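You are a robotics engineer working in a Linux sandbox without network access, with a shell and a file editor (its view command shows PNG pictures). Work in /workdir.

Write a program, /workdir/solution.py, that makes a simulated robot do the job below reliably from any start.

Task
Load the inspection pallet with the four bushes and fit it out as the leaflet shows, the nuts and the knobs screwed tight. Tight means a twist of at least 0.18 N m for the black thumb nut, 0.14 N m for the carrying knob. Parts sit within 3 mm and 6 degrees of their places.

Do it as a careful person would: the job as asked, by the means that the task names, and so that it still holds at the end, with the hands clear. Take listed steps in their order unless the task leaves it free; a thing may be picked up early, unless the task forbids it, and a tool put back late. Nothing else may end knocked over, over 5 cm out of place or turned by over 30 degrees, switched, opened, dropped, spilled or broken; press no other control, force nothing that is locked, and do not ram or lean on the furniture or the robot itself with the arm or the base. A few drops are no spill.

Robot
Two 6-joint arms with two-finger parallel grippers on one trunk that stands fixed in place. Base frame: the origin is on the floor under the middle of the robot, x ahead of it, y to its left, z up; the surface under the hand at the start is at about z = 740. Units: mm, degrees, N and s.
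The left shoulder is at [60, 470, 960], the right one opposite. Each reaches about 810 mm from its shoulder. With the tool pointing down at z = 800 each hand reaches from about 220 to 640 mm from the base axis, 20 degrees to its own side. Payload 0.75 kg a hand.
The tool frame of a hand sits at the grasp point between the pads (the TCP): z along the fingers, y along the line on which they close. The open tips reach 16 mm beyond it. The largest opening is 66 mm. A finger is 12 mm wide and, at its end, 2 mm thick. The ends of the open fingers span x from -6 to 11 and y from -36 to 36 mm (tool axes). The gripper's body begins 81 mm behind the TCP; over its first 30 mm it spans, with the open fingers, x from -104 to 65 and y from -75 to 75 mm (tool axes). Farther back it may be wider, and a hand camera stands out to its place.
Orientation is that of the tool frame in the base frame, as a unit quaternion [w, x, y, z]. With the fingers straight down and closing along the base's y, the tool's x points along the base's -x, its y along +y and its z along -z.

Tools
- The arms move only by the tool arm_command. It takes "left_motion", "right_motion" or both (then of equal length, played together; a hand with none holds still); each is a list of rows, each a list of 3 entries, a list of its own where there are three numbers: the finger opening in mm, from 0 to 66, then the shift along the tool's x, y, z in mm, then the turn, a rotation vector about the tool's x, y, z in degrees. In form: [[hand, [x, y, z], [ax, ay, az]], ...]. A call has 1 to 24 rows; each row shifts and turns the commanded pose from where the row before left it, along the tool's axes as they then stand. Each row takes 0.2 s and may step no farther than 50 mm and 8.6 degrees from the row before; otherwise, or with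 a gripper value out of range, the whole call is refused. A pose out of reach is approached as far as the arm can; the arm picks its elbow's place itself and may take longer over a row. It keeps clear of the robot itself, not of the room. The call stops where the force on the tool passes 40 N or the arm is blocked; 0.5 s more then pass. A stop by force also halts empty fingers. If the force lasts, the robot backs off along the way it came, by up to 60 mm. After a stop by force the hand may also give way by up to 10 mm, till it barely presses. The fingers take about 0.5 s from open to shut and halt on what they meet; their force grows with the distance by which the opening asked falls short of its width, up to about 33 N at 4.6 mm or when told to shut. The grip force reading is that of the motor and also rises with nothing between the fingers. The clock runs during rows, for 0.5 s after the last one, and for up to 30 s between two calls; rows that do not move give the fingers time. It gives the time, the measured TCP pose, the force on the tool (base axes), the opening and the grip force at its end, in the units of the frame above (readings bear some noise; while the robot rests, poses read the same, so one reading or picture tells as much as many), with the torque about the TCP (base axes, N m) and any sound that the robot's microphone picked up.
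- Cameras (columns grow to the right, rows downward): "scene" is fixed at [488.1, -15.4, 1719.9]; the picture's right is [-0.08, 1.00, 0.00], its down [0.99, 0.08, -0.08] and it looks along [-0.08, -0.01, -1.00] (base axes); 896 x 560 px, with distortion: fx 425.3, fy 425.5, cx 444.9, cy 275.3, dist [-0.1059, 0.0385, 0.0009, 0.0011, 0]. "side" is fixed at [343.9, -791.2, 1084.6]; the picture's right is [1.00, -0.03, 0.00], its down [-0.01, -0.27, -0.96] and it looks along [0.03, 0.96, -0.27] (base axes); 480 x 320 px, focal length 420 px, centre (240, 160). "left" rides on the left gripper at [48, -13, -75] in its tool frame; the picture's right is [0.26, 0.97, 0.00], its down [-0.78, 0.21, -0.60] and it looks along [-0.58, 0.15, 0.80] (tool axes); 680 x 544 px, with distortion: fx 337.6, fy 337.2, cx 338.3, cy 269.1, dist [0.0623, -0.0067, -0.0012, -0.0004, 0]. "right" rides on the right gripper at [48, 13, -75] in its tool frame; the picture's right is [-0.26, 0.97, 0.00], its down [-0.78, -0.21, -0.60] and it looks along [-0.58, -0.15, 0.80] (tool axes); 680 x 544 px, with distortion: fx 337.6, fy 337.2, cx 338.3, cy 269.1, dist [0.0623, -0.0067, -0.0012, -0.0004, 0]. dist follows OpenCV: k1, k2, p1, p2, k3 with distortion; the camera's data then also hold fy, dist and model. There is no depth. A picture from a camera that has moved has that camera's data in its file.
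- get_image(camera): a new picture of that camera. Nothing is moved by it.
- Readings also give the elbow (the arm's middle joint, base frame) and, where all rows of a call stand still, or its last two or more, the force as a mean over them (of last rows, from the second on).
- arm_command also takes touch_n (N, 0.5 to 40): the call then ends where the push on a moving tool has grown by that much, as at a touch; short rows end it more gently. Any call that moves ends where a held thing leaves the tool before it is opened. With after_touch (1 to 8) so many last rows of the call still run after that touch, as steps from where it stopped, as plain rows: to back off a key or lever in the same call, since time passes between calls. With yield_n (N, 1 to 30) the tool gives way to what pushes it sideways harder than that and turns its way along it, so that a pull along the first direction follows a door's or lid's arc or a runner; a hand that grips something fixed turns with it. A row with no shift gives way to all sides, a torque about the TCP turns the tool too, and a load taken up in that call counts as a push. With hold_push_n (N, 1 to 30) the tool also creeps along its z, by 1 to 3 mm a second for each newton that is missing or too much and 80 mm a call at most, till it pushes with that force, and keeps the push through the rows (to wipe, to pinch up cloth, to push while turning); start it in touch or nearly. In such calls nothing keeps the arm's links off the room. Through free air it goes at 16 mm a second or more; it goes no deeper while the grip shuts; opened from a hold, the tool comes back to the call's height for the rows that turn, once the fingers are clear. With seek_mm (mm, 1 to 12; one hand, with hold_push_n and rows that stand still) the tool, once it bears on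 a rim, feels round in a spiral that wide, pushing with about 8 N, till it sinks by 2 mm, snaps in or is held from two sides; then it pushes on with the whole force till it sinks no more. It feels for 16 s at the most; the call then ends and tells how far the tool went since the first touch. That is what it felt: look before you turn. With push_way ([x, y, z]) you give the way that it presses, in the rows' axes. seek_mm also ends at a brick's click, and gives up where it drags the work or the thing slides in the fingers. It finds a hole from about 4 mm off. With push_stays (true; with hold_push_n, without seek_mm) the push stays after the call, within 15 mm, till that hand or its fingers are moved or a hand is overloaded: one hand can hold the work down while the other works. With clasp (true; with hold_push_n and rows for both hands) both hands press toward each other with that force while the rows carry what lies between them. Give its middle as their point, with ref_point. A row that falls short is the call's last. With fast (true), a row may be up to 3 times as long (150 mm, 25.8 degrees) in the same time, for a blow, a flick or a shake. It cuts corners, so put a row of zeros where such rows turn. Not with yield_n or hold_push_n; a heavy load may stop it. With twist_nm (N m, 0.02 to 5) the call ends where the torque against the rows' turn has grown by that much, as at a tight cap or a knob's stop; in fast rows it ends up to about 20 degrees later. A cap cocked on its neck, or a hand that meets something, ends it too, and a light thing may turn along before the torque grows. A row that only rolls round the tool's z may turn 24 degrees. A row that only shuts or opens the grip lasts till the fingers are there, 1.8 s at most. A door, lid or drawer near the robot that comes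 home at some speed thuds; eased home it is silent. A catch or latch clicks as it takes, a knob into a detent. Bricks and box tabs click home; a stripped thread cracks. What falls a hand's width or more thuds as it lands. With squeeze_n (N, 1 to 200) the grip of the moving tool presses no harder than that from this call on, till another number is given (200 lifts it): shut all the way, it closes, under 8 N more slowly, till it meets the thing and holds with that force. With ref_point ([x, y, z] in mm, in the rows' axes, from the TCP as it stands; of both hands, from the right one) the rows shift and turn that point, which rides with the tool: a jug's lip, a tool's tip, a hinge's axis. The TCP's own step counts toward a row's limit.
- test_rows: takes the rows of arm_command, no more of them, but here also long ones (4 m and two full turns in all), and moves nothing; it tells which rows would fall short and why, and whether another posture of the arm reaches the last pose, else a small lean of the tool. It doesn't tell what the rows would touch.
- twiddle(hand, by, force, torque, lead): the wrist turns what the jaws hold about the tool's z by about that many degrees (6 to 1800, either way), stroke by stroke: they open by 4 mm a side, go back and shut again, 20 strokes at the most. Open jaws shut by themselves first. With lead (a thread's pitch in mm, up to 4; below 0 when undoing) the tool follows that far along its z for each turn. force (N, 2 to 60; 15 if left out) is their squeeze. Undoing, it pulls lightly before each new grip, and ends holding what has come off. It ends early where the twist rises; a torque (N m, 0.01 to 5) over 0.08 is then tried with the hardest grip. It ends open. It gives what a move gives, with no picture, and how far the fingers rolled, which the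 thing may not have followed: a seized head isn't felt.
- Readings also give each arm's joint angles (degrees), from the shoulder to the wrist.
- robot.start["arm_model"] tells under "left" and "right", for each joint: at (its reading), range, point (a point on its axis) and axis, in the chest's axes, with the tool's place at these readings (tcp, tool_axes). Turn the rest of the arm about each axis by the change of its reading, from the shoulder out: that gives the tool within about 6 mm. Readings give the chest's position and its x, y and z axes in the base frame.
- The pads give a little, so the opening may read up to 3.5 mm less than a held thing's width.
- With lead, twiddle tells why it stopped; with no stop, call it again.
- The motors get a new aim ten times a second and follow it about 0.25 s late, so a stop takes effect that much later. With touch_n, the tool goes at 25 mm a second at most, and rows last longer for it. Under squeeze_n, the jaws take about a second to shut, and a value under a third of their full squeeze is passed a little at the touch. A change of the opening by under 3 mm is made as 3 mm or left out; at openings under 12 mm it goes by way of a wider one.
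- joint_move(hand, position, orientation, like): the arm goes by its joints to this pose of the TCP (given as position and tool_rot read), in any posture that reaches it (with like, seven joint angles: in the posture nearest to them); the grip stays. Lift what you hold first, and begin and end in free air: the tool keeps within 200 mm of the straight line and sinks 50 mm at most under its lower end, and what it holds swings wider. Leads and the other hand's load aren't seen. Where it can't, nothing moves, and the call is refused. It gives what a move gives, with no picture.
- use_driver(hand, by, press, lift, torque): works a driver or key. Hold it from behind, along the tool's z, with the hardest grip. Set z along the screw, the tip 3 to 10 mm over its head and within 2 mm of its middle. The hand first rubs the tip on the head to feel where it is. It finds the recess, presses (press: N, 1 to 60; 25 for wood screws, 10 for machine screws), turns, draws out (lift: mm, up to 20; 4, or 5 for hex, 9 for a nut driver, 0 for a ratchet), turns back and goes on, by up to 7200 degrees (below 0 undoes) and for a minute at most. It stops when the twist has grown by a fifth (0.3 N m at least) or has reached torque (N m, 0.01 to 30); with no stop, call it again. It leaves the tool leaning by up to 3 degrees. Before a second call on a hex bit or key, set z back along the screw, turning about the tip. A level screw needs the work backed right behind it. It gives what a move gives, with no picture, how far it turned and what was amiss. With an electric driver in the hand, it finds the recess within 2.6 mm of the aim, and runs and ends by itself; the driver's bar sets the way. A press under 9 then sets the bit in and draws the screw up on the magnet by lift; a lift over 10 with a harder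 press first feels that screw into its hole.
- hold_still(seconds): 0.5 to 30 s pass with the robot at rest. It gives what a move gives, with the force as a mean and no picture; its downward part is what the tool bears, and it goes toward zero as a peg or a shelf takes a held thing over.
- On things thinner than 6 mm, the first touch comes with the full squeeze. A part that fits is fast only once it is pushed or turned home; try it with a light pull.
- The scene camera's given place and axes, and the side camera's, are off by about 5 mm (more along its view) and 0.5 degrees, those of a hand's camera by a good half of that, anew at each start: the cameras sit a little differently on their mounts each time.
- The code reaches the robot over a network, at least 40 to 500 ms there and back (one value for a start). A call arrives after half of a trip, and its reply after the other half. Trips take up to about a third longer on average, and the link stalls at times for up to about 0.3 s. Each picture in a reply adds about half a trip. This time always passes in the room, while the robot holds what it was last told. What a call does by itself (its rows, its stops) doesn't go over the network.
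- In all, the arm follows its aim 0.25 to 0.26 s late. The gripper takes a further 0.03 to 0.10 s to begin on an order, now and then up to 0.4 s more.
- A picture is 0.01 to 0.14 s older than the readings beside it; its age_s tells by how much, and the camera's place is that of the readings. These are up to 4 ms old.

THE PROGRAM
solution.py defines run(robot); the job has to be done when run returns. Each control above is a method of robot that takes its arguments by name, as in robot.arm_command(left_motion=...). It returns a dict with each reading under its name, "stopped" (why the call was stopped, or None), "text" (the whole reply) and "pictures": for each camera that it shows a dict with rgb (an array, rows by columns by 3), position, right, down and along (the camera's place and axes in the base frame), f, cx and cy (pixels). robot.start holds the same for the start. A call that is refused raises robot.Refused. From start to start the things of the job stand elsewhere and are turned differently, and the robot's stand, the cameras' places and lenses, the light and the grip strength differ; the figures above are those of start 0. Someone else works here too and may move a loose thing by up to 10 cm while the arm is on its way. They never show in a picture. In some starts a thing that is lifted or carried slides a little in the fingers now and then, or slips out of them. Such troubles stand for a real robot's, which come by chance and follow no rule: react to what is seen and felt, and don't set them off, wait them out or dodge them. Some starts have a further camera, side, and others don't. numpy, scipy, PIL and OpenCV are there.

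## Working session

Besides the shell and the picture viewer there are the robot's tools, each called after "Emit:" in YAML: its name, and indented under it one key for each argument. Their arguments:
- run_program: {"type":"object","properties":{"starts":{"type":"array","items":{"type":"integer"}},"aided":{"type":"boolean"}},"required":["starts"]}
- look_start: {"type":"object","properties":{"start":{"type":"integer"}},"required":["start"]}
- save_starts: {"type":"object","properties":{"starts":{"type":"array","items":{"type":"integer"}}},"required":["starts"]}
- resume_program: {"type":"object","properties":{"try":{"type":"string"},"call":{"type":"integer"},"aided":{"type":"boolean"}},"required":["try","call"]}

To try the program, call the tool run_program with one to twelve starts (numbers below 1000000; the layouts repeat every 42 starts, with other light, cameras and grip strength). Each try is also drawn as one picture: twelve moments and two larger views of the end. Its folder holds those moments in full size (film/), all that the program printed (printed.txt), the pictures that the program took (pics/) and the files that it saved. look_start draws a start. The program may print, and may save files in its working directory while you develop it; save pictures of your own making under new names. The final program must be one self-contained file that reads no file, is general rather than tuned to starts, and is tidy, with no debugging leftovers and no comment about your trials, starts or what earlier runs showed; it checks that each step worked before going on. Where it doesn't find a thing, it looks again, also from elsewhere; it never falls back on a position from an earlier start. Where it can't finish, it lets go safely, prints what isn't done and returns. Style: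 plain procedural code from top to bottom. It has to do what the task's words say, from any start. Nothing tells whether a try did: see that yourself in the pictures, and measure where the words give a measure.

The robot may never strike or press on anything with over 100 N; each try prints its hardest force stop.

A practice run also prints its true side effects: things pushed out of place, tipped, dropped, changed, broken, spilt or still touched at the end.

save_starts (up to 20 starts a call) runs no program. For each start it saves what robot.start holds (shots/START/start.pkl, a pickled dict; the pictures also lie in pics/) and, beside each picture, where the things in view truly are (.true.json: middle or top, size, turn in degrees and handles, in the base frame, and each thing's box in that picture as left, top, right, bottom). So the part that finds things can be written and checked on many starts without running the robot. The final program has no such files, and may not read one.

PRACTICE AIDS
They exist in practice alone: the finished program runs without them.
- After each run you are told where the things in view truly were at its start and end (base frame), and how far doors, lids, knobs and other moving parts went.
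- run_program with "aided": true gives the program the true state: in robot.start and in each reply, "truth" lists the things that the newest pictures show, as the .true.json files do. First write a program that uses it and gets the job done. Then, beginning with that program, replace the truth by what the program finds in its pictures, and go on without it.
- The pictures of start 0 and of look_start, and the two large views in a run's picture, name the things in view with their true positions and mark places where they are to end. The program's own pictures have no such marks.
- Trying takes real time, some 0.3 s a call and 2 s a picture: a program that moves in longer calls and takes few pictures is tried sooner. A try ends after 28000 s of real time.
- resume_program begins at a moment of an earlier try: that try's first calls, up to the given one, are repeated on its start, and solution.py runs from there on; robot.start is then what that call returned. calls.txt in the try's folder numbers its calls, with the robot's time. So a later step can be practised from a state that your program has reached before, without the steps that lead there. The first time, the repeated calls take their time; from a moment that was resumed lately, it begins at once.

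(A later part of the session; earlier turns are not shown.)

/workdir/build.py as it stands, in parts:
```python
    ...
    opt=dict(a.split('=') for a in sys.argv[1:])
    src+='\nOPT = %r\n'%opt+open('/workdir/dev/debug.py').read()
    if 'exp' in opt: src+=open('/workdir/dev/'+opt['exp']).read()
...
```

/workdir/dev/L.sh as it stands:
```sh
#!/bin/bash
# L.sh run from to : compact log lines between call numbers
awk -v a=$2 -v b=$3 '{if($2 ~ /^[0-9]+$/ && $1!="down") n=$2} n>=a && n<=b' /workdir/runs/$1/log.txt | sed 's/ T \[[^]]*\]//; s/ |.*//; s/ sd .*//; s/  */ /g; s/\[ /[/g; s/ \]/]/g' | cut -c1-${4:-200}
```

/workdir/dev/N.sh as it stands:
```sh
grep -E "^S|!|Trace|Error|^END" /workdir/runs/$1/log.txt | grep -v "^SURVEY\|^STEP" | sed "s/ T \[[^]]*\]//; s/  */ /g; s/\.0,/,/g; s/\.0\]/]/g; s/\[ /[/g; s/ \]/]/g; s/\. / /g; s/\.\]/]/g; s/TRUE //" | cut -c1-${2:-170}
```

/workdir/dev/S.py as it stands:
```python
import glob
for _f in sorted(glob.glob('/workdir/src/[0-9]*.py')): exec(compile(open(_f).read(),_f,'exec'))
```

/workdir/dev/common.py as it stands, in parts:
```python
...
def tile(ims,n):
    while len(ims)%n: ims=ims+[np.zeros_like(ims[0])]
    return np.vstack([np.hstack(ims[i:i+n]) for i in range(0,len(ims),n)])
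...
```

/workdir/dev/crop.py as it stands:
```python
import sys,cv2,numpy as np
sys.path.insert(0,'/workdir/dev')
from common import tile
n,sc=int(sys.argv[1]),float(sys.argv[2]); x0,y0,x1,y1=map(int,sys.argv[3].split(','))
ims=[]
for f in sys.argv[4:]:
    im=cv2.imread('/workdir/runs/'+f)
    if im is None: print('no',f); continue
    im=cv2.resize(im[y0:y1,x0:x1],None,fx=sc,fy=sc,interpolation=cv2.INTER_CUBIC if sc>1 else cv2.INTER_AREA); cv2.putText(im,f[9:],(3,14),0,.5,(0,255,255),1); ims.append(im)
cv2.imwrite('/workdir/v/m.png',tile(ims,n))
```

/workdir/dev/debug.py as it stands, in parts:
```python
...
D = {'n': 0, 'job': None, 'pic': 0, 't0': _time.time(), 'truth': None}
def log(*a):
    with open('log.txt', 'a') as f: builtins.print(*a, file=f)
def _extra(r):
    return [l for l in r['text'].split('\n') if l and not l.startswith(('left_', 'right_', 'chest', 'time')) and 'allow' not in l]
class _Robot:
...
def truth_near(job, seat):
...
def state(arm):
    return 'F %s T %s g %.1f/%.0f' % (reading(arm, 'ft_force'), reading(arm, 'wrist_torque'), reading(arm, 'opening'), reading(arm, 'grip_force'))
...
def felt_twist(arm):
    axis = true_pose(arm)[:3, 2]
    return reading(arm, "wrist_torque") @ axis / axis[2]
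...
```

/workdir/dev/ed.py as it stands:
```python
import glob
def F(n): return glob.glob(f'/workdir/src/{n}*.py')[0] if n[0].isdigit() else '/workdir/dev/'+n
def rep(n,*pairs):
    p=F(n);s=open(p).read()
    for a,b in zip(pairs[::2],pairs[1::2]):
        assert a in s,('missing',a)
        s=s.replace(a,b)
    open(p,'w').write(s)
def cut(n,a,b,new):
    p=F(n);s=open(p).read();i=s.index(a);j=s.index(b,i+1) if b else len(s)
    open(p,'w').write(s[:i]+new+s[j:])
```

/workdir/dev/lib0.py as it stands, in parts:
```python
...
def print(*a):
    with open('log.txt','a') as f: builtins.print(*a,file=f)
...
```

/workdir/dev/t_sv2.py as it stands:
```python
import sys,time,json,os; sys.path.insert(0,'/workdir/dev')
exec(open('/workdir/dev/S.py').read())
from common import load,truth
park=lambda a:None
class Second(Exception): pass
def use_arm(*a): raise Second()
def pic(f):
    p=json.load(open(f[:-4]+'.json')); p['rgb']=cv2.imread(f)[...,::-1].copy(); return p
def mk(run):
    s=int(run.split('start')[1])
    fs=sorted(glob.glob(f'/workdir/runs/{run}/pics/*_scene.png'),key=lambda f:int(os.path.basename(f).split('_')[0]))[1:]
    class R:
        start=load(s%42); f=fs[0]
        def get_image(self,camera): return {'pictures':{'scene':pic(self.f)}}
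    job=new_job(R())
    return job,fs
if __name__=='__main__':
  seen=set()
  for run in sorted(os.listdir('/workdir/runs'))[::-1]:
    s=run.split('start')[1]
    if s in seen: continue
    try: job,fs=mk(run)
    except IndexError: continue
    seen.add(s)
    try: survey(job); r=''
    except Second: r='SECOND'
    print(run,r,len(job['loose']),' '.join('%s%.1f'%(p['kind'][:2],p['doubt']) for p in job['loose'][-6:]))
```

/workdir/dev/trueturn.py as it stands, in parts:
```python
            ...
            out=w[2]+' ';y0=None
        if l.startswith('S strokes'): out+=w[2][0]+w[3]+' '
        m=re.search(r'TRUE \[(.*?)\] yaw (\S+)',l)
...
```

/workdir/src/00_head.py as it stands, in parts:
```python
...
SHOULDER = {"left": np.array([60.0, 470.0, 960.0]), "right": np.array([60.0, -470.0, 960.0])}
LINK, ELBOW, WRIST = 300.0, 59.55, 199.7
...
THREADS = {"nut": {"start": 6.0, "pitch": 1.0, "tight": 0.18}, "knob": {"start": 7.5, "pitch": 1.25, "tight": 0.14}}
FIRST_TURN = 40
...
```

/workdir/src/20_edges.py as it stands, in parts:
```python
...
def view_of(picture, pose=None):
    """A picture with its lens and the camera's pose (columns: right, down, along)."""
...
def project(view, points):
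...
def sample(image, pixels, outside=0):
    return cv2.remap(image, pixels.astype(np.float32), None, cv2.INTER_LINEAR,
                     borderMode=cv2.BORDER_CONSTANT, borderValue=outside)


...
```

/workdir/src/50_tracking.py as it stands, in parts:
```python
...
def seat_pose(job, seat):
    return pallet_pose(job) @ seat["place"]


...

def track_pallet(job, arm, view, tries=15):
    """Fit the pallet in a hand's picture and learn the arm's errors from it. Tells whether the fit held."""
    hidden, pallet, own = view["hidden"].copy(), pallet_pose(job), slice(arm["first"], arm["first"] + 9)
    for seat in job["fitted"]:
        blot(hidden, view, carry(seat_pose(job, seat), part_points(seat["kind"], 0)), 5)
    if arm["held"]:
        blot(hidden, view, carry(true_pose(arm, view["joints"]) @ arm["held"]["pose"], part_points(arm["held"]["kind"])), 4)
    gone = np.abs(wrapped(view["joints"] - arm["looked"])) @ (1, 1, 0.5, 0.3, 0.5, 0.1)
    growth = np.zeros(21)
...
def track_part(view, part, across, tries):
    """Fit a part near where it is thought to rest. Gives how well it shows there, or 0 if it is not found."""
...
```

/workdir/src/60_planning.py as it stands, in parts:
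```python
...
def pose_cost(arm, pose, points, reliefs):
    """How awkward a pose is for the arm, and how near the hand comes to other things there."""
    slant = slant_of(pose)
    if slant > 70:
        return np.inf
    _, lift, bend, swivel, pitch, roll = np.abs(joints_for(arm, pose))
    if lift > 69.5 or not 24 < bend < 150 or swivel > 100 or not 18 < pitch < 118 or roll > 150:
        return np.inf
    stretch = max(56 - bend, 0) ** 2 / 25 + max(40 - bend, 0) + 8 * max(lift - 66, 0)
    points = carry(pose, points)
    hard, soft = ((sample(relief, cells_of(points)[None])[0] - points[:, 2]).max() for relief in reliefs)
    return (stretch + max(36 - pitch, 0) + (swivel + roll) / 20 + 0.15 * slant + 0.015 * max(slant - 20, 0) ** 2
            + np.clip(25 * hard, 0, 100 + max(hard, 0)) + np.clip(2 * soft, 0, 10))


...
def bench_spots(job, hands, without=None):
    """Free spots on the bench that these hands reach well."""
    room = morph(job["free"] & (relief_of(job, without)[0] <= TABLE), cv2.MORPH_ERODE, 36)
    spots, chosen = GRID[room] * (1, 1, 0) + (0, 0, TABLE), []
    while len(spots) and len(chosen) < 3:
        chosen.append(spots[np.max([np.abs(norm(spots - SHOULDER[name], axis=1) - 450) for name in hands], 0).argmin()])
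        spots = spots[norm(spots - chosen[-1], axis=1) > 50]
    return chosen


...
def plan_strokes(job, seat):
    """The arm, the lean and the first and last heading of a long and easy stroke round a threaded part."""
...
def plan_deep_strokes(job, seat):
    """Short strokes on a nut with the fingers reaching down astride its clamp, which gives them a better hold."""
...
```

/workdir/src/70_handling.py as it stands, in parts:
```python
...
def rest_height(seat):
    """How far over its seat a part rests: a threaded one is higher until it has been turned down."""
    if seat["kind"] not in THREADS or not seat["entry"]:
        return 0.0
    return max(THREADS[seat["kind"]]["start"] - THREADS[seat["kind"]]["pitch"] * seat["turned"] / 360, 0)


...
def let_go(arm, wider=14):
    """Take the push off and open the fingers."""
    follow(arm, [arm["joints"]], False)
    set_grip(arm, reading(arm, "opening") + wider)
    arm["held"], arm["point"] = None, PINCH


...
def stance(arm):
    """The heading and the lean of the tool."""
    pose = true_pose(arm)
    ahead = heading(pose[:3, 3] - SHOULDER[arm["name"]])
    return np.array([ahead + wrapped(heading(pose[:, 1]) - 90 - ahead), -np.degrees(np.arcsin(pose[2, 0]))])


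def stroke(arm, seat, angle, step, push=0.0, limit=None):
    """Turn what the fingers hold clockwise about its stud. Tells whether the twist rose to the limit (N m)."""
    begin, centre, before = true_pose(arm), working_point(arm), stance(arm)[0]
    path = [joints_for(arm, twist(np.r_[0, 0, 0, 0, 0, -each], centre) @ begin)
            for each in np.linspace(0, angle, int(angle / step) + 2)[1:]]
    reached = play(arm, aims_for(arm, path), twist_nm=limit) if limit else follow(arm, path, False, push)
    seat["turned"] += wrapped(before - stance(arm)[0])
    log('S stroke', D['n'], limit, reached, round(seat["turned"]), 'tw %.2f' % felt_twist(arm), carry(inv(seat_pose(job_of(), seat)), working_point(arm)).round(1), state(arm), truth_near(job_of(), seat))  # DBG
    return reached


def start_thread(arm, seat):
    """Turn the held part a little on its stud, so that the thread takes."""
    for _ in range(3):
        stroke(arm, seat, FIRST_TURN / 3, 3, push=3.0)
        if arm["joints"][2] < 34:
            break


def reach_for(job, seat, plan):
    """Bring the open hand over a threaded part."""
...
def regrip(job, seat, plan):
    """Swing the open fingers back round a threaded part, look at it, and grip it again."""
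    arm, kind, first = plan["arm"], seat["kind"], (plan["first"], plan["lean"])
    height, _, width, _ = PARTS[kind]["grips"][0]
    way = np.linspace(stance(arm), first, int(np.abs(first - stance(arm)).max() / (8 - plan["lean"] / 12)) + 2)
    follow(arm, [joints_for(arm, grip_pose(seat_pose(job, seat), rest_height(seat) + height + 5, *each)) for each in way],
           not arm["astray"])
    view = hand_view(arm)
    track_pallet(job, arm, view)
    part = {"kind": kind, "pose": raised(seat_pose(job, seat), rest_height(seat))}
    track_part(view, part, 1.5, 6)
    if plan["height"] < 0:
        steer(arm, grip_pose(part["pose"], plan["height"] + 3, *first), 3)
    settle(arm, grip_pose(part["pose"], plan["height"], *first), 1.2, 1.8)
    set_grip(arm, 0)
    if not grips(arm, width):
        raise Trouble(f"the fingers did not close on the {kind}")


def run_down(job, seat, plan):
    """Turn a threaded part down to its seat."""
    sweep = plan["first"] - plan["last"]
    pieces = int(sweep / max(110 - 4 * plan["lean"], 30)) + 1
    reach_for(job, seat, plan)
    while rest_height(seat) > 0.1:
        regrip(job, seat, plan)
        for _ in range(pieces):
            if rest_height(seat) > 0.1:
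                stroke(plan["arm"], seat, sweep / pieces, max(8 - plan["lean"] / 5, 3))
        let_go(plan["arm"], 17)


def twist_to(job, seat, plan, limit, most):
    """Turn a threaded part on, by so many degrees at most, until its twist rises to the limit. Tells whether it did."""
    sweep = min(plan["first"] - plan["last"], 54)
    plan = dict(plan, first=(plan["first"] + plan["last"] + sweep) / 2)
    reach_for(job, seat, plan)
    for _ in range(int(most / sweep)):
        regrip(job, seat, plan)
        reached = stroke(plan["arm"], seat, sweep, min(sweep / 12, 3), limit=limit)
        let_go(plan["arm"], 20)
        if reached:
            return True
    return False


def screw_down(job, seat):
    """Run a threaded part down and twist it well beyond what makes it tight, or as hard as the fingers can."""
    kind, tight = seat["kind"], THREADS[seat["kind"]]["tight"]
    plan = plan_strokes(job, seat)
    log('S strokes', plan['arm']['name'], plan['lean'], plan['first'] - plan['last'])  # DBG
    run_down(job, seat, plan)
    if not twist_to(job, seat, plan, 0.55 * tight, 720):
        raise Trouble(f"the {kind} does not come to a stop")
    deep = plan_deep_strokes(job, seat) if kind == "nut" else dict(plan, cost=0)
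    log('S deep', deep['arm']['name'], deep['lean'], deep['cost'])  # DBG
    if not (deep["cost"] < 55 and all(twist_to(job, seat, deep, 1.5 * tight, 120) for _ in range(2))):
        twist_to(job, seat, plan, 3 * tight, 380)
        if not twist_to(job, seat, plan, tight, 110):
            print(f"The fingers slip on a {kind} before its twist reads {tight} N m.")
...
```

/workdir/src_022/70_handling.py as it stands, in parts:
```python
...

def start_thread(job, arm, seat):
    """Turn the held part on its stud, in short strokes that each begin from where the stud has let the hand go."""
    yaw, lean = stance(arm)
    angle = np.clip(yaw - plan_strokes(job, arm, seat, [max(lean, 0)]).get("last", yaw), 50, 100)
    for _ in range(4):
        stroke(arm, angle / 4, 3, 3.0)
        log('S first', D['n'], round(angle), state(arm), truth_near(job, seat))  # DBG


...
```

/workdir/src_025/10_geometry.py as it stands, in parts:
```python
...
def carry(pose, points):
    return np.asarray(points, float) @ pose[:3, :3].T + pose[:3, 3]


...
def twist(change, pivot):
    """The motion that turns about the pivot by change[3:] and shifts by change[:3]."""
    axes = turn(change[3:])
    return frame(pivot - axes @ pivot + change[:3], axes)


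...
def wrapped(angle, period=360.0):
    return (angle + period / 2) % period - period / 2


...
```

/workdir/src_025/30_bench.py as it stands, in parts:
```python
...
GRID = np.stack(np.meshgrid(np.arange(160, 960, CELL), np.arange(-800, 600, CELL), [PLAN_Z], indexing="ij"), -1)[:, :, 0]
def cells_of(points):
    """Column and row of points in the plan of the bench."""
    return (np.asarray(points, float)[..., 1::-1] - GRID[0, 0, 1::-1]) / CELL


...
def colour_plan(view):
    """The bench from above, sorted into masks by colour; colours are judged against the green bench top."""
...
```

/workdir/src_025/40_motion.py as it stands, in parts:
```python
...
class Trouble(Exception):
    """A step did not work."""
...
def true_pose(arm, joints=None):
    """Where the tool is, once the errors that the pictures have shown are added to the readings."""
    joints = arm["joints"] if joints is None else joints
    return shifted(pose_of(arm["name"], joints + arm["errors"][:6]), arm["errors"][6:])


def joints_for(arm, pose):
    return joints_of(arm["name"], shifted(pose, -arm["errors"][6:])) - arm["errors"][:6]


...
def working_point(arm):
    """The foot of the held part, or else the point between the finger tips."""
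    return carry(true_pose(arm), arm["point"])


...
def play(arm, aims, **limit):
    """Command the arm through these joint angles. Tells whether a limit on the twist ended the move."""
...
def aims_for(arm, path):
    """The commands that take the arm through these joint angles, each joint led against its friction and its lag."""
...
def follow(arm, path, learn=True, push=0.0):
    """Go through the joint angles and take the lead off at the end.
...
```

```bash
cd /workdir; bash dev/L.sh 025_start10 1040 1360 150 | grep "fit.*track_pallet\|part knob" | sed 's/track_pallet//; s/tilt 0 \[[^]]*\]//' | awk 'NR%5==0 || NR%5==1' | head -30; for s in 0 10 15 19 28 22 16 4; do echo $s $(grep -c "pallet True" runs/025_start$s/log.txt) $(grep -c "pallet False" runs/025_start$s/log.txt); done; ls runs/025_start10/o13[0-6]*; python3 dev/crop.py 3 .8 0,0,680,544 025_start10/o1096.jpg 025_start10/o1247.jpg 025_start10/o1331.jpg
```

```text
 fit 1040  [-1.68 -0.53 -0.65 -0.07 0.13 -0.28] hits 110 share 0.99
 fit 1054  [0.16 -0.17 0.15 -0.01 -0.05 -0.02] hits 96 share 0.93
 part knob 107  on pallet [100.87 0.08 0.11]
 part knob 142  on pallet [292.92 -72.5 -21.38]
 part knob 143  on pallet [292.95 -72.87 -21.31]
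 fit 1103  [-0.66 -0.39 -0.02 -0.09 0.09 -0.15] hits 51 share 0.74
 fit 1103  [-1.07 -0.42 0.12 -0.1 0. -0.21] hits 51 share 0.75
 part knob 104  on pallet [-100.95 0.24 7.42]
 fit 1121  [-0.6 0.83 -0.47 0.08 0.05 0.31] hits 25 share 0.89
 fit 1141  [-0.11 0.24 -0.23 0. -0. 0.3] hits 27 share 0.93
 part knob 124  on pallet [-100.72 -0.97 7.12]
 part knob 122  on pallet [-100.64 -1.09 6.63]
 fit 1173  [-0.16 0.55 -0.23 0.02 0.02 0.29] hits 27 share 0.96
 fit 1193  [-0.49 0.62 -0.37 0.05 0.05 0.37] hits 23 share 1.00
 part knob 136  on pallet [-100.47 -2.6 6.29]
 part knob 133  on pallet [-100.41 -2.99 5.77]
 fit 1226  [0.12 0.42 0.05 0.01 -0. 0.18] hits 24 share 1.00
 fit 1247  [-0.22 0.72 -0.17 0.03 0.03 0.27] hits 23 share 1.00
 part knob 102  on pallet [-100.33 -3.37 4.89]
 part knob 91  on pallet [-100.18 -3.89 4.53]
 fit 1278  [-0.13 0.08 -0.14 0. 0.01 0.23] hits 22 share 1.00
 part knob 131  on pallet [-100.51 -4.6 3.74]
 fit 1298  [-0.13 0.18 -0.12 0.01 0.01 0.21] hits 21 share 1.00
 part knob 127  on pallet [-100.05 -5.15 3.73]
 fit 1320  [-0.35 0.42 -0.28 0.02 0.03 0.35] hits 21 share 0.95
 fit 1333  [-0.11 -0.07 1.14 -0.07 -0.02 0.04] hits 24 share 1.00
 part knob 88  on pallet [-100.49 -5.64 2.88]
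 fit 1354  [-0.65 0.18 -0.16 0.01 0.05 0.25] hits 37 share 1.00
 fit 1356  [0.02 -0.04 0.53 -0.03 -0.02 0.02] hits 25 share 1.00
0 153 1
10 162 13
15 158 4
19 172 5
28 141 2
22 147 5
16 142 7
4 134 7
runs/025_start10/o1309.jpg
runs/025_start10/o1320.jpg
runs/025_start10/o1331.jpg
runs/025_start10/o1333.jpg
runs/025_start10/o1343.jpg
runs/025_start10/o1345.jpg
runs/025_start10/o1354.jpg
runs/025_start10/o1356.jpg
runs/025_start10/o1369.jpg
```

View /workdir/v/m.png

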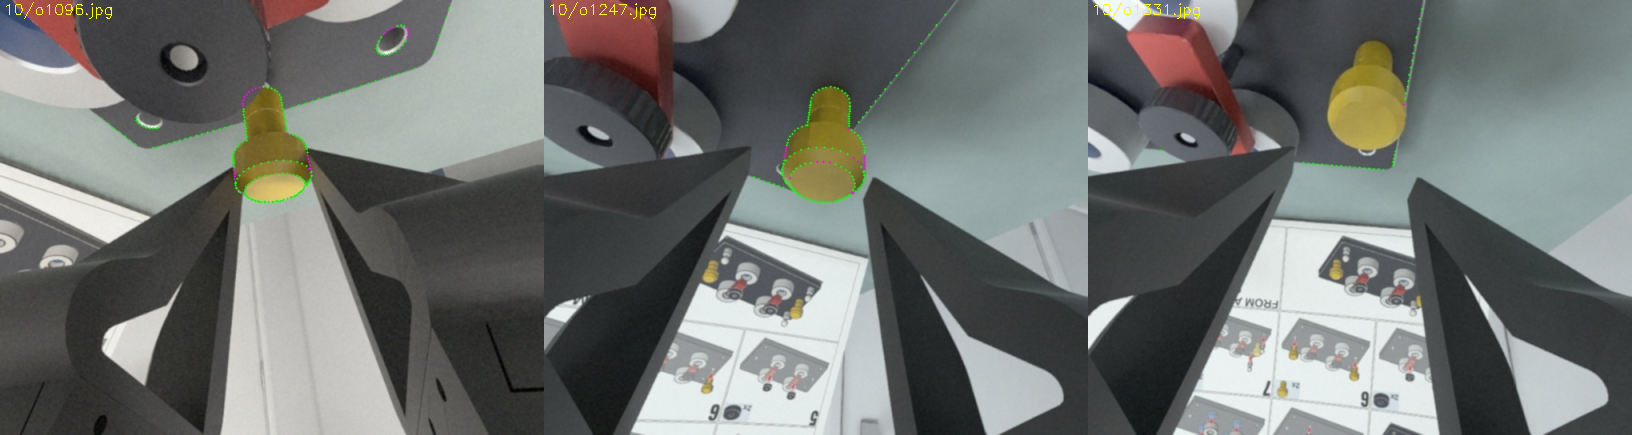

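```bash
cd /workdir; for s in 15 28 16; do grep -B3 -A14 "left the tool" runs/025_start$s/log.txt | grep "^S sees\|^SPLAN\|!\|  go" | head -4 | sed 's/ F .*//; s/  */ /g' | cut -c1-130;  grep -A80 "TROUBLE.*left the tool" runs/025_start$s/log.txt | grep "^S sees\|^SPLAN" | head -2 | cut -c1-150; done; for s in 2 36; do echo == $s; bash dev/N.sh 025_start$s 190 | grep -v "S put\|S done" | uniq -f 3 -w 40 | head -32; done
```

```text
 go 410 r [ 348.1 -197.2 748. ] miss [1.82 0.96 0.57] rot 0.3
 go 411 r [ 348.1 -197.2 748. ] miss [0.81 0.64 0.27] rot 0.2
 ! 413 arm_command stopped in row 8 (right hand): the held thing left the tool; the commanded pose is now the measured one ['stopp
 go 413 r [ 346.9 -198. 769.9] miss [-1.03 -1.09 -6.02] rot 0.6
S sees [([334.0, -195.0, 740.0], 0.0)] TRUE [([332.0, -189.0, 747.0], 0)]
SPLAN 420 nut  26 right cost 11 lean 0 take 55 put 33 [ 334. -195.  740.] 0 -> [42.  0. 40.] 0 0.3s
 go 109 r [ 405.5 -409. 789.8] miss [-2.04 -0.58 -2.26] rot 0.8
 go 110 r [ 407.6 -408.4 872.9] miss [ 0.73 -0.02 -0.59] rot 0.3
 ! 111 arm_command stopped in row 11 (right hand): the held thing left the tool; the commanded pose is now the measured one ['hear
 go 111 r [ 537.9 -225.6 811.6] miss [ 16.39 13.39 -59.16] rot 2.1
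S sees [([545.0, -175.0, 760.0], 0.2)] TRUE [([460.0, -141.0, 765.0], 0), ([550.0, -167.0, 775.0], 50), ([532.0, -133.0, 765.0], 0), ([469.0, -224.0, 
SPLAN 117 mandrel  28 right cost 8 lean 8 take 91 put 17 [ 545. -175.  760.] 0 -> [42. 36.  0.] 0 0.1s
 go 529 r [ 536.7 -158.3 812.2] miss [-0.26 -2.48 -5.06] rot 0.4
 go 530 r [ 536.7 -158.3 812.2] miss [-0.54 -0.32 -0.16] rot 0.2
 ! 532 arm_command stopped in row 13 (right hand): the held thing left the tool; the commanded pose is now the measured one ['stop
 go 535 r [ 536.4 -154.6 892.6] miss [1.31 0.02 4.28] rot 0.5
S sees [] TRUE [([506.0, -480.0, 747.0], 0)]
== 2
S mode 0
SPLAN 18 mandrel 28 right cost 5 lean 0 take 4 put 18 [356 -395 760] 0 -> [-42 -36 0] 0 1.5s
S DROP 31 mandrel 1 [366 -394 863]
S TROUBLE 31 dropped on purpose
S sees [([308, -405, 740], 0.3)] [([309, -405, 754], 50), ([358, -450, 764], 0), ([412, -396, 764], 0), ([412, -450, 764], 0)]
SPLAN 36 mandrel 28 right cost 13 lean 0 take 5 put 34 [308 -405 740] 0 -> [-42 36 0] 0 0.3s
SPLAN 38 mandrel 28 right cost 87 lean -40 take 71 put -1 [312 -401 750] 50 -> [42 -36 0] 0 0.7s
SPLAN 65 mandrel 28 right cost 5 lean 0 take 4 put 18 [355 -449 760] 0 -> [-42 -36 0] 0 0.8s
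S DROP 79 mandrel 0 [362 -450 861]
S TROUBLE 79 dropped on purpose
S sees [([301, -450, 740], 0.2)] [([417, -271, 765], 0), ([301, -452, 754], 114), ([412, -396, 764], 0), ([412, -450, 764], 0)]
SPLAN 84 mandrel 28 right cost 16 lean 0 take -25 put 34 [301 -450 740] 0 -> [-42 36 0] 0 0.3s
SPLAN 86 mandrel RELAY 28 right cost 84 lean 85 take 360 put 330 [297 -451 755] 115 -> [-240 -190 -10] 51 11.7s
 ! 99 arm_command None ["right hand out of reach, approached as far as the arm can: row 7 (row 7: the arm would meet the robot's body; short by 7.0 mm and 0.0 degrees)"]
SPLAN 121 mandrel 28 right cost 16 lean -25 take 150 put 25 [256 2 748] 50 -> [42 36 0] 0 0.8s
SPLAN 152 mandrel 28 right cost 1 lean 0 take 12 put 18 [409 -395 760] 0 -> [-42 -36 0] 0 0.4s
S DROP 166 mandrel 3 [422 -269 883]
S TROUBLE 166 dropped on purpose
S sees [([441, -241, 760], 0.4)] [([417, -271, 765], 0), ([489, -269, 765], 0), ([438, -242, 775], 114), ([412, -450, 764], 0)]
SPLAN 171 mandrel 28 right cost 11 lean 0 take 91 put 34 [441 -241 760] 0 -> [-42 36 0] 0 0.2s
SPLAN 174 mandrel RELAY 28 right cost 196 lean 80 take 403 put 330 [437 -246 778] 115 -> [-239 -191 -10] 51 9.1s
S TROUBLE 189 the mandrel was gone when the fingers closed
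S sees [([418, -179, 760], 0.3)] [([418, -271, 765], 0), ([490, -268, 765], 0), ([415, -178, 775], 123), ([412, -450, 764], 0)]
SPLAN 195 mandrel 28 right cost 2 lean 0 take 9 put 34 [418 -179 760] 0 -> [-42 36 0] 0 0.3s
SPLAN 198 mandrel RELAY 28 right cost 223 lean -85 take 99 put 270 [417 -175 778] 123 -> [388 -40 -10] 51 10.8s
 ! 216 arm_command stopped in row 5 (right hand): the held thing left the tool; the commanded pose is now the measured one ['stopped in row 5 (right hand): the held thing left the tool; the 
S sees [([395, -34, 740], 0.4)] [([418, -271, 765], 0), ([490, -268, 765], 0), ([389, -33, 754], 114), ([412, -450, 764], 0)]
SPLAN 223 mandrel 28 right cost 13 lean 0 take -8 put 34 [395 -34 740] 0 -> [-42 36 0] 0 0.3s
S SKIP 226 mandrel
S TROUBLE 226 skipped
S sees [] [([418, -271, 765], 0), ([490, -268, 765], 0), ([389, -33, 754], 114), ([412, -450, 764], 0)]
SPLAN 230 mandrel 28 right cost 1 lean 0 take 3 put 18 [409 -449 760] 0 -> [-42 -36 0] 0 0.1s
== 36
S sees [] [([339, -366, 764], 0), ([345, -420, 764], 0), ([392, -360, 764], 0), ([399, -413, 764], 0)]
S mode 3
SPLAN 24 mandrel 28 right cost 6 lean 0 take 13 put 22 [333 -351 760] 0 -> [-42 -36 0] 0 1.5s
S DROP 37 mandrel 0 [342 -358 863]
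S TROUBLE 37 dropped on purpose
S sees [([327, -355, 760], 0.1)] [([334, -368, 771], 25), ([345, -420, 764], 0), ([392, -360, 764], 0), ([399, -413, 764], 0)]
SPLAN 50 mandrel 28 right cost 7 lean 0 take 53 put 30 [327 -355 760] 0 -> [42 36 0] 0 0.9s
SPLAN 52 mandrel RELAY 28 right cost 273 lean 115 take 246 put 210 [332 -359 774] 179 -> [591 -204 -10] 51 6.9s
 ! 59 arm_command stopped in row 9 (right hand): the force on the tool passed its limit at 40 N (the readings are from after the stop); the commanded pose is now the measured one ['stops so 
 ! 60 arm_command None ['stops so far: 1, the hardest at 40 N']
S sees [([327, -355, 760], 0.1)] [([334, -368, 771], 25), ([345, -420, 764], 0), ([392, -360, 764], 0), ([399, -413, 764], 0)]
SPLAN 71 mandrel 28 right cost 7 lean 0 take 53 put 30 [327 -355 760] 0 -> [42 36 0] 0 0.4s
 ! 72 arm_command None ['stops so far: 1, the hardest at 40 N']
SPLAN 73 mandrel RELAY 28 right cost 324 lean 115 take 366 put 210 [332 -359 774] 180 -> [591 -204 -10] 51 3.5s
 ! 74 arm_command None ['stops so far: 1, the hardest at 40 N']
SPLAN 76 mandrel RELAY 28 right cost 79 lean -90 take 11 put 90 [342 -358 778] 89 -> [432 -77 -10] 51 13.4s
 ! 77 arm_command None ['stops so far: 1, the hardest at 40 N']
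S TROUBLE 82 the mandrel is not where it was
 ! 83 arm_command None ['stops so far: 1, the hardest at 40 N']
S sees [([326, -355, 760], 0.1)] [([333, -369, 771], 22), ([344, -420, 764], 0), ([391, -360, 764], 0), ([398, -413, 764], 0)]
S SKIP 92 mandrel
S TROUBLE 92 skipped
 ! 93 arm_command None ['stops so far: 1, the hardest at 40 N']
S sees [([326, -355, 760], 0.1)] [([333, -369, 771], 22), ([344, -420, 764], 0), ([391, -360, 764], 0), ([398, -413, 764], 0)]
SPLAN 102 mandrel 28 right cost 7 lean 0 take 53 put 30 [326 -355 760] 0 -> [42 36 0] 0 0.3s
 ! 103 arm_command None ['stops so far: 1, the hardest at 40 N']
SPLAN 104 mandrel RELAY 28 right cost 275 lean 115 take 246 put 450 [332 -360 775] 180 -> [441 -78 -10] 51 2.9s
 ! 105 arm_command None ['stops so far: 1, the hardest at 40 N']
 ! 111 arm_command stopped in row 6 (right hand): the force on the tool passed its limit at 51 N (the readings are from after the stop); the commanded pose is now the measured one ['stops so
 ! 112 arm_command None ['stops so far: 2, the hardest at 51 N']
END 121 sim 421 real 599
```

```bash
cd /workdir; cat > dev/drops.py <<'E'
import sys,re,numpy as np
for run in sys.argv[1:]:
    out='';prev=[]
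    for l in list(open('/workdir/runs/%s/log.txt'%run))+['S DROP 0 x 0']:
        w=l.split()
        if l.startswith('S DROP'):
            if out: print(run[9:],re.sub(r'( \|no loose)+',' |no loose',out)[:520])
            out='%s %s k%s:'%(w[2],w[3],w[4]);shown=None
        elif not out: pass
        elif l.startswith('S sees'):
            T=eval(l.split('TRUE')[1]); new=[t for t in T if all(np.abs(np.subtract(t[0],p[0])).max()>3 for p in prev)]; prev=T
            odd=[t for t in new if t[1]]
            if odd: out+=' {%s}'%' '.join('%d,%d,%d/%d'%(*t[0],t[1]) for t in odd)
        elif l.startswith('SPLAN none'): out+=' none'
        elif l.startswith('SPLAN'):
            m=re.search(r'cost (\d+) lean (\S+).*\] (\d+) ->',l); out+=' P%s(c%s l%s t%s%s)'%(w[1],m[1],m[2],m[3],' R'*('RELAY' in l))
        elif l.startswith('S done'): out+=' ok'
        elif l.startswith('S TROUBLE') and 'purpose' not in l: out+=' |'+('no loose' if 'no loose' in l else 'FORCE' if 'force' in l else 'slipped' if 'left the' in l else ' '.join(w[-3:]))
E
python3 dev/drops.py 025_start35 025_start29 025_start2 | cut -c1-420; bash dev/L.sh 025_start16 524 533 130; grep '!' runs/025_start35/log.txt | cut -c1-150 | awk '{$2="";print}' | sed 's/[0-9.]//g' | sort | uniq -c | sort -rn | head -5
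```

```text
35 30 mandrel k2: {356,-345,754/116} P35(c21 l0 t0) P38(c81 l-85 t117 R) ok P65(c17 l-25 t50) ok P93(c8 l0 t0)
35 107 mandrel k1: P112(c7 l0 t0) ok P139(c3 l0 t0)
35 152 mandrel k0: {367,-414,774/114} P157(c5 l0 t0) P159(c101 l-115 t115 R) ok P183(c19 l-25 t51) ok P217(c3 l0 t0)
35 231 mandrel k3: P236(c3 l0 t0) ok P263(c6 l0 t0)
35 276 bush k2: {397,-120,772/180} P282(c6 l0 t0) ok P311(c6 l0 t0)
35 324 bush k1: {494,-257,780/180} P330(c6 l0 t0) ok P360(c8 l4 t0)
35 374 bush k0: P380(c8 l4 t0) ok P410(c17 l20 t0)
35 428 bush k3: {488,-71,762/90} |no loose |TROUBLE 509 skipped P512(c13 l0 t0)
35 525 clamp k2: P531(c15 l0 t0) ok P563(c39 l28 t0)
35 580 clamp k1: P586(c23 l20 t0) ok P625(c11 l0 t0)
35 637 nut k0: P643(c11 l0 t0) |it was put P690(c14 l0 t0) ok |no loose |TROUBLE 798 skipped P801(c1 l0 t0)
35 812 knob k2: P817(c1 l0 t0) ok P843(c1 l0 t0)
35 857 knob k1: {371,-210,760/180} P862(c1 l0 t0) P865(c249 l130 t179 R) |the fingers closed {370,-243,760/180} P898(c3 l0 t0) P901(c242 l130 t179 R) ok P950(c30 l-40 t77) ok |TROUBLE 984 skipped P997(c2 l4 t0)
35 1008 ball k0: {483,-416,767/90} P1013(c0 l0 t0) P1015(c96 l-90 t90 R) ok P1048(c43 l40 t90)
29 31 mandrel k3: {290,-30,754/114} P36(c10 l0 t0) P39(c199 l80 t115 R) |the fingers closed {156,-353,14/114} P71(c1 l0 t0) ok P96(c1 l0 t0)
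29 110 mandrel k2: P125(c0 l0 t0) |where it was {419,-365,774/114} P143(c0 l0 t0) P145(c134 l115 t115 R) |it was put {424,-623,753/51} P201(c0 l0 t0) P204(c16 l15 t50) ok P238(c0 l0 t0)
29 252 mandrel k1: {459,-350,773/55} P267(c0 l0 t0) P269(c24 l40 t54) ok |no loose |TROUBLE 380 skipped P383(c6 l0 t0)
29 396 bush k3: {397,-133,763/45} P410(c12 l0 t0) |where it was P429(c12 l0 t0) |where it was P448(c12 l0 t0) |where it was P467(c6 l16 t0) |not go in {378,-129,762/90 410,-532,910/28} |it was put {359,-124,762/90} |TROUBLE 890 skipped P894(c1 l0 t0)
29 910 bush k2: P915(c1 l0 t0) ok P1131(c24 l28 t0)
29 1145 bush k1: P1151(c11 l12 t0) ok P1182(c27 l32 t0)
29 1194 bush k0: P1200(c26 l28 t0) ok P1236(c17 l16 t0)
29 1252 clamp k3: {458,-46,749/90} P1258(c17 l4 t0) P1261(c101 l95 t91 R) ok P1289(c54 l55 t91) |it was put {453,-673,746/178} P1336(c14 l0 t0) ok P1414(c12 l0 t0) |where it was {433,-157,794/171} |TROUBLE 1424 skipped P1425(c23 l0 t0)
29 1439 clamp k2: P1444(c21 l0 t0) ok P1482(c11 l0 t0)
29 1495 nut k1: P1501(c12 l0 t0) ok P1532(c16 l0 t0)
29 1544 nut k0: P1549(c16 l0 t0) |it was put |no loose |TROUBLE 1646 skipped P1649(c1 l0 t0)
29 1661 knob k3: {595,-205,752/77} P1666(c4 l8 t0) P1669(c29 l-40 t77) ok P1696(c1 l0 t0) ok P1726(c1 l0 t0)
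29 1741 knob k2: P1746(c1 l0 t0) ok P1778(c2 l4 t0)
29 1791 ball k1: {563,-459,747/90} P1806(c4 l0 t0) |FORCE
2 31 mandrel k1: {309,-405,754/50} P36(c13 l0 t0) P38(c87 l-40 t50) ok P65(c5 l0 t0)
2 79 mandrel k0: {301,-452,754/114} P84(c16 l0 t0) P86(c84 l85 t115 R) ok P121(c16 l-25 t50) ok P152(c1 l0 t0)
2 166 mandrel k3: {438,-242,775/114} P171(c11 l0 t0) P174(c196 l80 t115 R) |the fingers closed {415,-178,775/123} P195(c2 l0 t0) P198(c223 l-85 t123 R) |slipped {389,-33,754/114} P223(c13 l0 t0) |TROUBLE 226 skipped P230(c1 l0 t0)
2 244 mandrel k2: {399,-361,754/114} P249(c19 l4 t0) P252(c219 l-115 t115 R) |FORCE P264(c19 l4 t0) P267(c219 l-115 t115 R) |FORCE P279(c19 l4 t0) |TROUBLE 282 skipped P286(c1 l0 t0)
 push 524 r [539. -172.5 810.1] miss [0.32 0.1 -0.08] rot 0.2 F [-3.2 -2.6 -0.1] g 24.8/33
 grip 525 41.8 F [4.2 3.9 0.5] g 41.9/0
 go 527 r [539. -160.3 817.2] miss [-0.09 0.56 -0.66] rot 0.1 F [1.4 0.8 -0.3] g 41.9/0
 fit 528 track_pallet [-2.26 2.18 0.02 -0. 0.13 -1.24] hits 33 share 0.89
 pallet True moved [2.29 2.92 -0. 0.13 -0.01 1.24] point [44.86 2.96 56.89]
 fit 528 track_part [-1.27 -2.56 -0.43 0.01 -0.01 0.] hits 14 share 0.14
 part nut 0 tilt 0 [536.72 -158.28 802.99] on pallet [42. 0. 41.99]
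 go 529 r [536.7 -158.3 812.2] miss [-0.26 -2.48 -5.06] rot 0.4 F [-8.6 -5.1 0.] g 41.9/0
 go 530 r [536.7 -158.3 812.2] miss [-0.54 -0.32 -0.16] rot 0.2 F [-0.1 0.7 0.2] g 41.9/0
 grip 531 0 F [-0.5 -0.4 2.3] g 23.2/32
 ! 532 arm_command stopped in row 13 (right hand): the held thing left the tool; the commanded pose is now the measured one ['stop
 push 532 r [534.6 -158.3 811.5] miss [-2.4 -4.38 -2.86] rot 1.4 F [3.4 2.3 -0.1] g 0.0/26
S TROUBLE 532 stopped in row 13 (right hand): the held thing left the tool
 push 533 r [537. -153.9 814.4] miss [0.1 0. 0.1] rot 0.0 F [2.3 1.6 1.5] g 0.0/26
     28 !  arm_command None ["right hand out of reach, approached as far as the arm can: row  (row : the arm would meet the robot's body; short by 
     10 !  arm_command None ["left hand out of reach, approached as far as the arm can: row  (row : the arm would meet the robot's body; short by 
      3 !  arm_command None ['heard: thud']
```

```bash
cd /workdir; grep "S stroke " runs/025_start16/log.txt | awk '$3>470 && $3<530' | sed 's/ T \[[^]]*\]//; s/TRUE.*pal/pal/; s/S stroke//; s/None None//; s/  */ /g' | cut -c1-110;  grep '!' runs/025_start35/log.txt | sed -n '4p;5p;20p;36p' | cut -c1-60; grep -A1 "meet the robot" runs/025_start35/log.txt runs/025_start2/log.txt runs/025_start29/log.txt -h | grep "  go" | sed 's/miss.*|//; s/  */ /g; s/\] \[[^]]*\] [0-9.]* /] /' | awk 'NR%4==1' | head -14; grep "SPLAN 1048\|SPLAN 1015" runs/025_start35/log.txt; bash dev/L.sh 025_start29 1806 1816 130 | grep -v "stops so far: 1, the hardest at 40 N'\]$" | grep -v "fit\|part ball [0-9]* tilt [1-9]" | head -12
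```

```text
 478 625 tw 0.02 [ 2.1 -0.5 14. ] F [8.8 4.1 0.2] g 24.8/34 pal 536 -119 -82
 479 683 tw -0.02 [ 1.7 -2.9 13.6] F [-4.4 -3.4 -0.3] g 24.8/32 pal 536 -119 -83
 480 742 tw 0.03 [ 0.6 -4.6 13.2] F [-13.1 -9.7 0.4] g 24.9/33 pal 536 -119 -83
 489 800 tw 0.02 [ 2.5 -0.3 14.8] F [5.2 3. 0.1] g 24.8/32 pal 536 -119 -83
 490 859 tw -0.01 [ 2.7 -3.3 14.6] F [4.6 2.9 2.4] g 24.8/33 pal 535 -120 -83
 491 917 tw -0.02 [-0.3 -5.7 14.1] F [-7.1 -4.7 1.2] g 24.8/33 pal 535 -120 -83
 500 976 tw 0.01 [ 1.6 -0.9 10.9] F [9.4 6.8 0. ] g 24.8/33 pal 534 -121 -84
 501 1035 tw 0.00 [ 1.7 -4.6 10.6] F [-3.4 -4. -0.2] g 24.8/33 pal 533 -121 -84
 502 1093 tw 0.02 [-0.7 -7.2 10.1] F [3.8 2.4 3.6] g 24.8/33 pal 533 -121 -84
 510 1152 tw 0.01 [ 0.4 -1.9 13.6] F [0.8 0.8 0.3] g 24.4/33 pal 532 -122 -85
 511 1210 tw -0.02 [ 0.6 -6.2 13.5] F [-0.5 -0.8 -0.1] g 24.4/33 pal 531 -123 -86
 512 1269 tw 0.02 [-2.2 -9.4 13.1] F [-12.9 -10.3 -0.7] g 24.6/32 pal 531 -123 -86
 521 1328 tw -0.01 [ 1.9 -2. 10.1] F [5.6 2.5 0.4] g 24.8/32 pal 530 -124 -86
 522 1386 tw -0.02 [ 2.2 -7.6 9.9] F [-4.1 -4.4 0.6] g 24.8/32 pal 529 -125 -87
 523 1445 tw 0.08 [ -1. -12.2 9.1] F [-12.6 -8.8 2.4] g 24.8/33 pal 529 -125 -87
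   ! 915 arm_command None ["right hand out of reach, approac
   ! 918 arm_command None ["right hand out of reach, approac
   ! 934 arm_command None ["right hand out of reach, approac
   ! 1060 arm_command None ["left hand out of reach, approac
 go 916 r [279.1 -28.6 787.2] [ 83. 51. 70. -47. 87. 131.] 38
 go 922 r [254.8 -13.4 750.6] [ 83. 52. 70. -47. 86. 132.] 11
 go 926 r [254.8 -13.4 750.6] [ 83. 52. 70. -47. 86. 132.] 11
 go 949 r [278.4 -31.2 809.3] [ 83. 52. 70. -47. 86. 132.] 1
 go 1059 l [271.4 29.5 767.5] [-84. 48. 70. 44. 87. 53.] 16
 go 1063 l [271.4 29.5 767.5] [-84. 48. 70. 44. 87. 53.] 16
 go 101 r [250.5 11.1 753.2] [ 79. 51. 66. -30. 79. 119.] 6
 go 106 r [250.8 11.4 746.2] [ 79. 51. 66. -31. 79. 119.] 7
 go 110 r [250.8 11.4 746.2] [ 79. 51. 66. -31. 79. 119.] 7
SPLAN 1015 ball RELAY 14 right cost 96 lean -90 take 8 put 30 [ 494. -418.  764.] 90 -> [-244. -183.  -14.] 90 23.2s
SPLAN 1048 ball  14 left cost 43 lean 40 take 211 put -89 [281.  35. 747.] 90 -> [-100.  -52.    0.] 0 1.1s
SURVEY 1806 [408.29 -192.17 -107.59] [('ball', [499.0, -345.0], 0.1, ''), ('ball', [552.0, -344.0], 0.2, ''), ('ball', [556.0, -44
S sees [([556.0, -445.0, 740.0], 1.9)] TRUE [([514.0, -350.0, 771.0], 0), ([563.0, -459.0, 747.0], 90), ([568.0, -349.0, 771.0], 0
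STEP 1806 ball sim 3351 real 4296
SPLAN 1806 ball 14 right cost 4 lean 0 take 63 put 16 [556. -445. 740.] 0 -> [100. -52. 0.] 0 0.4s
 go 1808 r [556.3 -445.4 828.] miss [0.49 1.28 1.83] rot 0.3 F [-1.1 -0.1 -2.2] g 39.9/0
 part ball 12 tilt 0 [568.17 -448.37 720.71] on pallet [195.92 229.83 -40.29]
 go 1810 r [568.2 -448.4 768.7] miss [1.42 0.19 2.72] rot 0.1 F [-4.6 -0.2 -1.3] g 28.1/0
 part ball 0 tilt 0 [568.17 -448.37 720.71] on pallet [195.92 229.83 -40.29]
 part ball 16 tilt 0 [570.03 -446.97 716.01] on pallet [194.02 231.17 -44.99]
 go 1813 r [570. -447. 764.1] miss [-1.12 -1.17 -1.01] rot 0.3 F [4.4 -0.7 -0.2] g 28.1/0
 go 1814 r [570. -447. 726.] miss [-1.62 -0.59 -15.59] rot 0.4 F [-18.3 -0.5 17.2] g 29.6/5
 go 1815 r [570. -447. 723.] miss [-2.05 -0.41 -18.49] rot 0.5 F [-13. -0.1 25.3] g 30.4/8
```

```bash
cd /workdir; python3 - <<'E'
import sys; sys.path.insert(0,'/workdir/dev')
from ed import *
rep('debug.py',"and 'allow' not in l]","and 'allow' not in l and 'stops so far' not in l]")
cut('70','def stroke(','def start_thread','''def stroke(job, arm, seat, angle, step, towards=None, push=0.0, limit=None):
    """Turn what the fingers hold clockwise about its stud. Tells whether the twist rose to the limit (N m)."""
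    begin, centre, before = true_pose(arm), working_point(arm), stance(arm)[0]
    whole = np.r_[(0, 0) if towards is None else (towards - centre)[:2], 0, 0, 0, -angle]
    path = [joints_for(arm, twist(share * whole, centre) @ begin) for share in np.linspace(0, 1, int(angle / step) + 2)[1:]]
    job["spread"][18:, 18:] += np.diag([1, 1, 0.6]) ** 2
    reached = play(arm, aims_for(arm, path), twist_nm=limit) if limit else follow(arm, path, False, push)
    seat["turned"] += wrapped(before - stance(arm)[0])
    log('S stroke', D['n'], limit and round(limit, 2), reached, round(seat["turned"]), 'tw %.2f' % felt_twist(arm), carry(inv(seat_pose(job, seat)), working_point(arm)).round(1), state(arm), truth_near(job, seat))  # DBG
    return reached


''')
rep('70','def start_thread(arm, seat):','def start_thread(job, arm, seat):','stroke(arm, seat, FIRST_TURN','stroke(job, arm, seat, FIRST_TURN')
rep('80','start_thread(arm, seat)','start_thread(job, arm, seat)')
rep('70','''    track_part(view, part, 1.5, 6)
    if plan["height"] < 0:''','''    if track_part(view, part, 1.5, 6) or track_part(view, part, 5, 50):
        job["errors"][18:20] += 0.6 * (part["pose"] - seat_pose(job, seat))[:2, 3]
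    if plan["height"] < 0:''')
cut('70','def run_down(',None,'''def run_down(job, seat, plan):
    """Turn a threaded part down to its seat. Where the strokes drag the pallet along, the next ones lean against that."""
    arm, sweep = plan["arm"], plan["first"] - plan["last"]
    pieces = int(sweep / max(110 - 4 * plan["lean"], 30)) + 1
    reach_for(job, seat, plan)
    home = seat_pose(job, seat)[:3, 3]
    while rest_height(seat) > 0.1:
        regrip(job, seat, plan)
        centre, back = working_point(arm), np.clip(0.6 * (home - seat_pose(job, seat)[:3, 3]), -4, 4)
        log('S back', D['n'], back)  # DBG
        for piece in range(1, pieces + 1):
            if rest_height(seat) > 0.1:
                stroke(job, arm, seat, sweep / pieces, max(8 - plan["lean"] / 5, 3), centre + back * piece / pieces)
        let_go(arm, 17)


def twist_to(job, seat, plan, limit, strokes):
    """Turn a threaded part on, in so many strokes at most, until its twist rises to the limit. Tells whether it did."""
    sweep = min(plan["first"] - plan["last"], 54)
    plan = dict(plan, first=(plan["first"] + plan["last"] + sweep) / 2)
    reach_for(job, seat, plan)
    for _ in range(strokes):
        regrip(job, seat, plan)
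        reached = stroke(job, plan["arm"], seat, sweep, min(sweep / 12, 3), limit=limit)
        let_go(plan["arm"], 20)
        if reached:
            return True
    return False


def screw_down(job, seat):
    """Run a threaded part down and twist it well beyond what makes it tight, or as hard as the fingers can."""
    kind, tight = seat["kind"], THREADS[seat["kind"]]["tight"]
    plan = plan_strokes(job, seat)
    log('S strokes', plan['arm']['name'], plan['lean'], plan['first'] - plan['last'])  # DBG
    run_down(job, seat, plan)
    if not twist_to(job, seat, plan, 0.55 * tight, 14):
        raise Trouble(f"the {kind} does not come to a stop")
    if kind == "nut":
        plan = min(plan_deep_strokes(job, seat), dict(plan, cost=60), key=cost_of)
        log('S deep', plan['arm']['name'], plan['lean'], plan['cost'])  # DBG
    if not (all(twist_to(job, seat, plan, 1.9 * tight, strokes) for strokes in (5, 2)) or twist_to(job, seat, plan, tight, 2)):
        print(f"The fingers slip on a {kind} before its twist reads {tight} N m.")
    seat["tight"] = True
''')
rep('60','''    _, lift, bend, swivel, pitch, roll = np.abs(joints_for(arm, pose))
''','''    swing, lift, bend, swivel, pitch, roll = np.abs(joints_for(arm, pose))
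    if swing > 73 or norm(carry(pose, (0, 0, -WRIST))[:2]) < 215:
        return np.inf
''','''        chosen.append(spots[np.max([np.abs(norm(spots - SHOULDER[name], axis=1) - 450) for name in hands], 0).argmin()])
''','''        awkward = np.max([np.abs(norm(spots - SHOULDER[name], axis=1) - 480) for name in hands], 0)
        chosen.append(spots[(awkward + 3 * np.maximum(320 - spots[:, 0], 0)).argmin()])
''')
E
cat > /tmp/t8.py <<'E'
__name__='x'
exec(open('/workdir/dev/t_sv2.py').read())
from common import tile
ims=[]
for run,spots in (('025_start35',[(488,-71),(483,-416)]),('025_start29',[(397,-133),(359,-124),(563,-459),(458,-46)]),('025_start4',[(554,-164)])):
    job,fs=mk(run); S=[l for l in open('/workdir/runs/%s/log.txt'%run) if l.startswith(('SURVEY','S sees'))]
    print(run,len(fs),sum(l.startswith('SURVEY') for l in S))
    for x,y in spots:
        k=-1
        for l in S:
            k+=l.startswith('SURVEY')
            if '[%.1f, %.1f,'%(x,y) in l.split('TRUE')[-1] and 'TRUE' in l: break
        if k>=len(fs): continue
        v=view_of(pic(fs[k])); plan=colour_plan(v); c=cells_of((x,y,0)).astype(int); sl=np.s_[c[1]-30:c[1]+30,c[0]-30:c[0]+30]
        a=sample(v['rgb'],project(v,GRID[sl])).astype(np.uint8); b=(np.dstack([plan['white'],plan['bench'],plan['dark']])[sl]*200).astype(np.uint8)
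        ims.append(cv2.resize(np.vstack([a,b]),None,fx=3.5,fy=3.5,interpolation=0))
cv2.imwrite('v/m.png',tile(ims,7)[...,::-1])
E
python3 /tmp/t8.py
```

```text
025_start35 31 31
025_start29 40 40
025_start4 21 21
```

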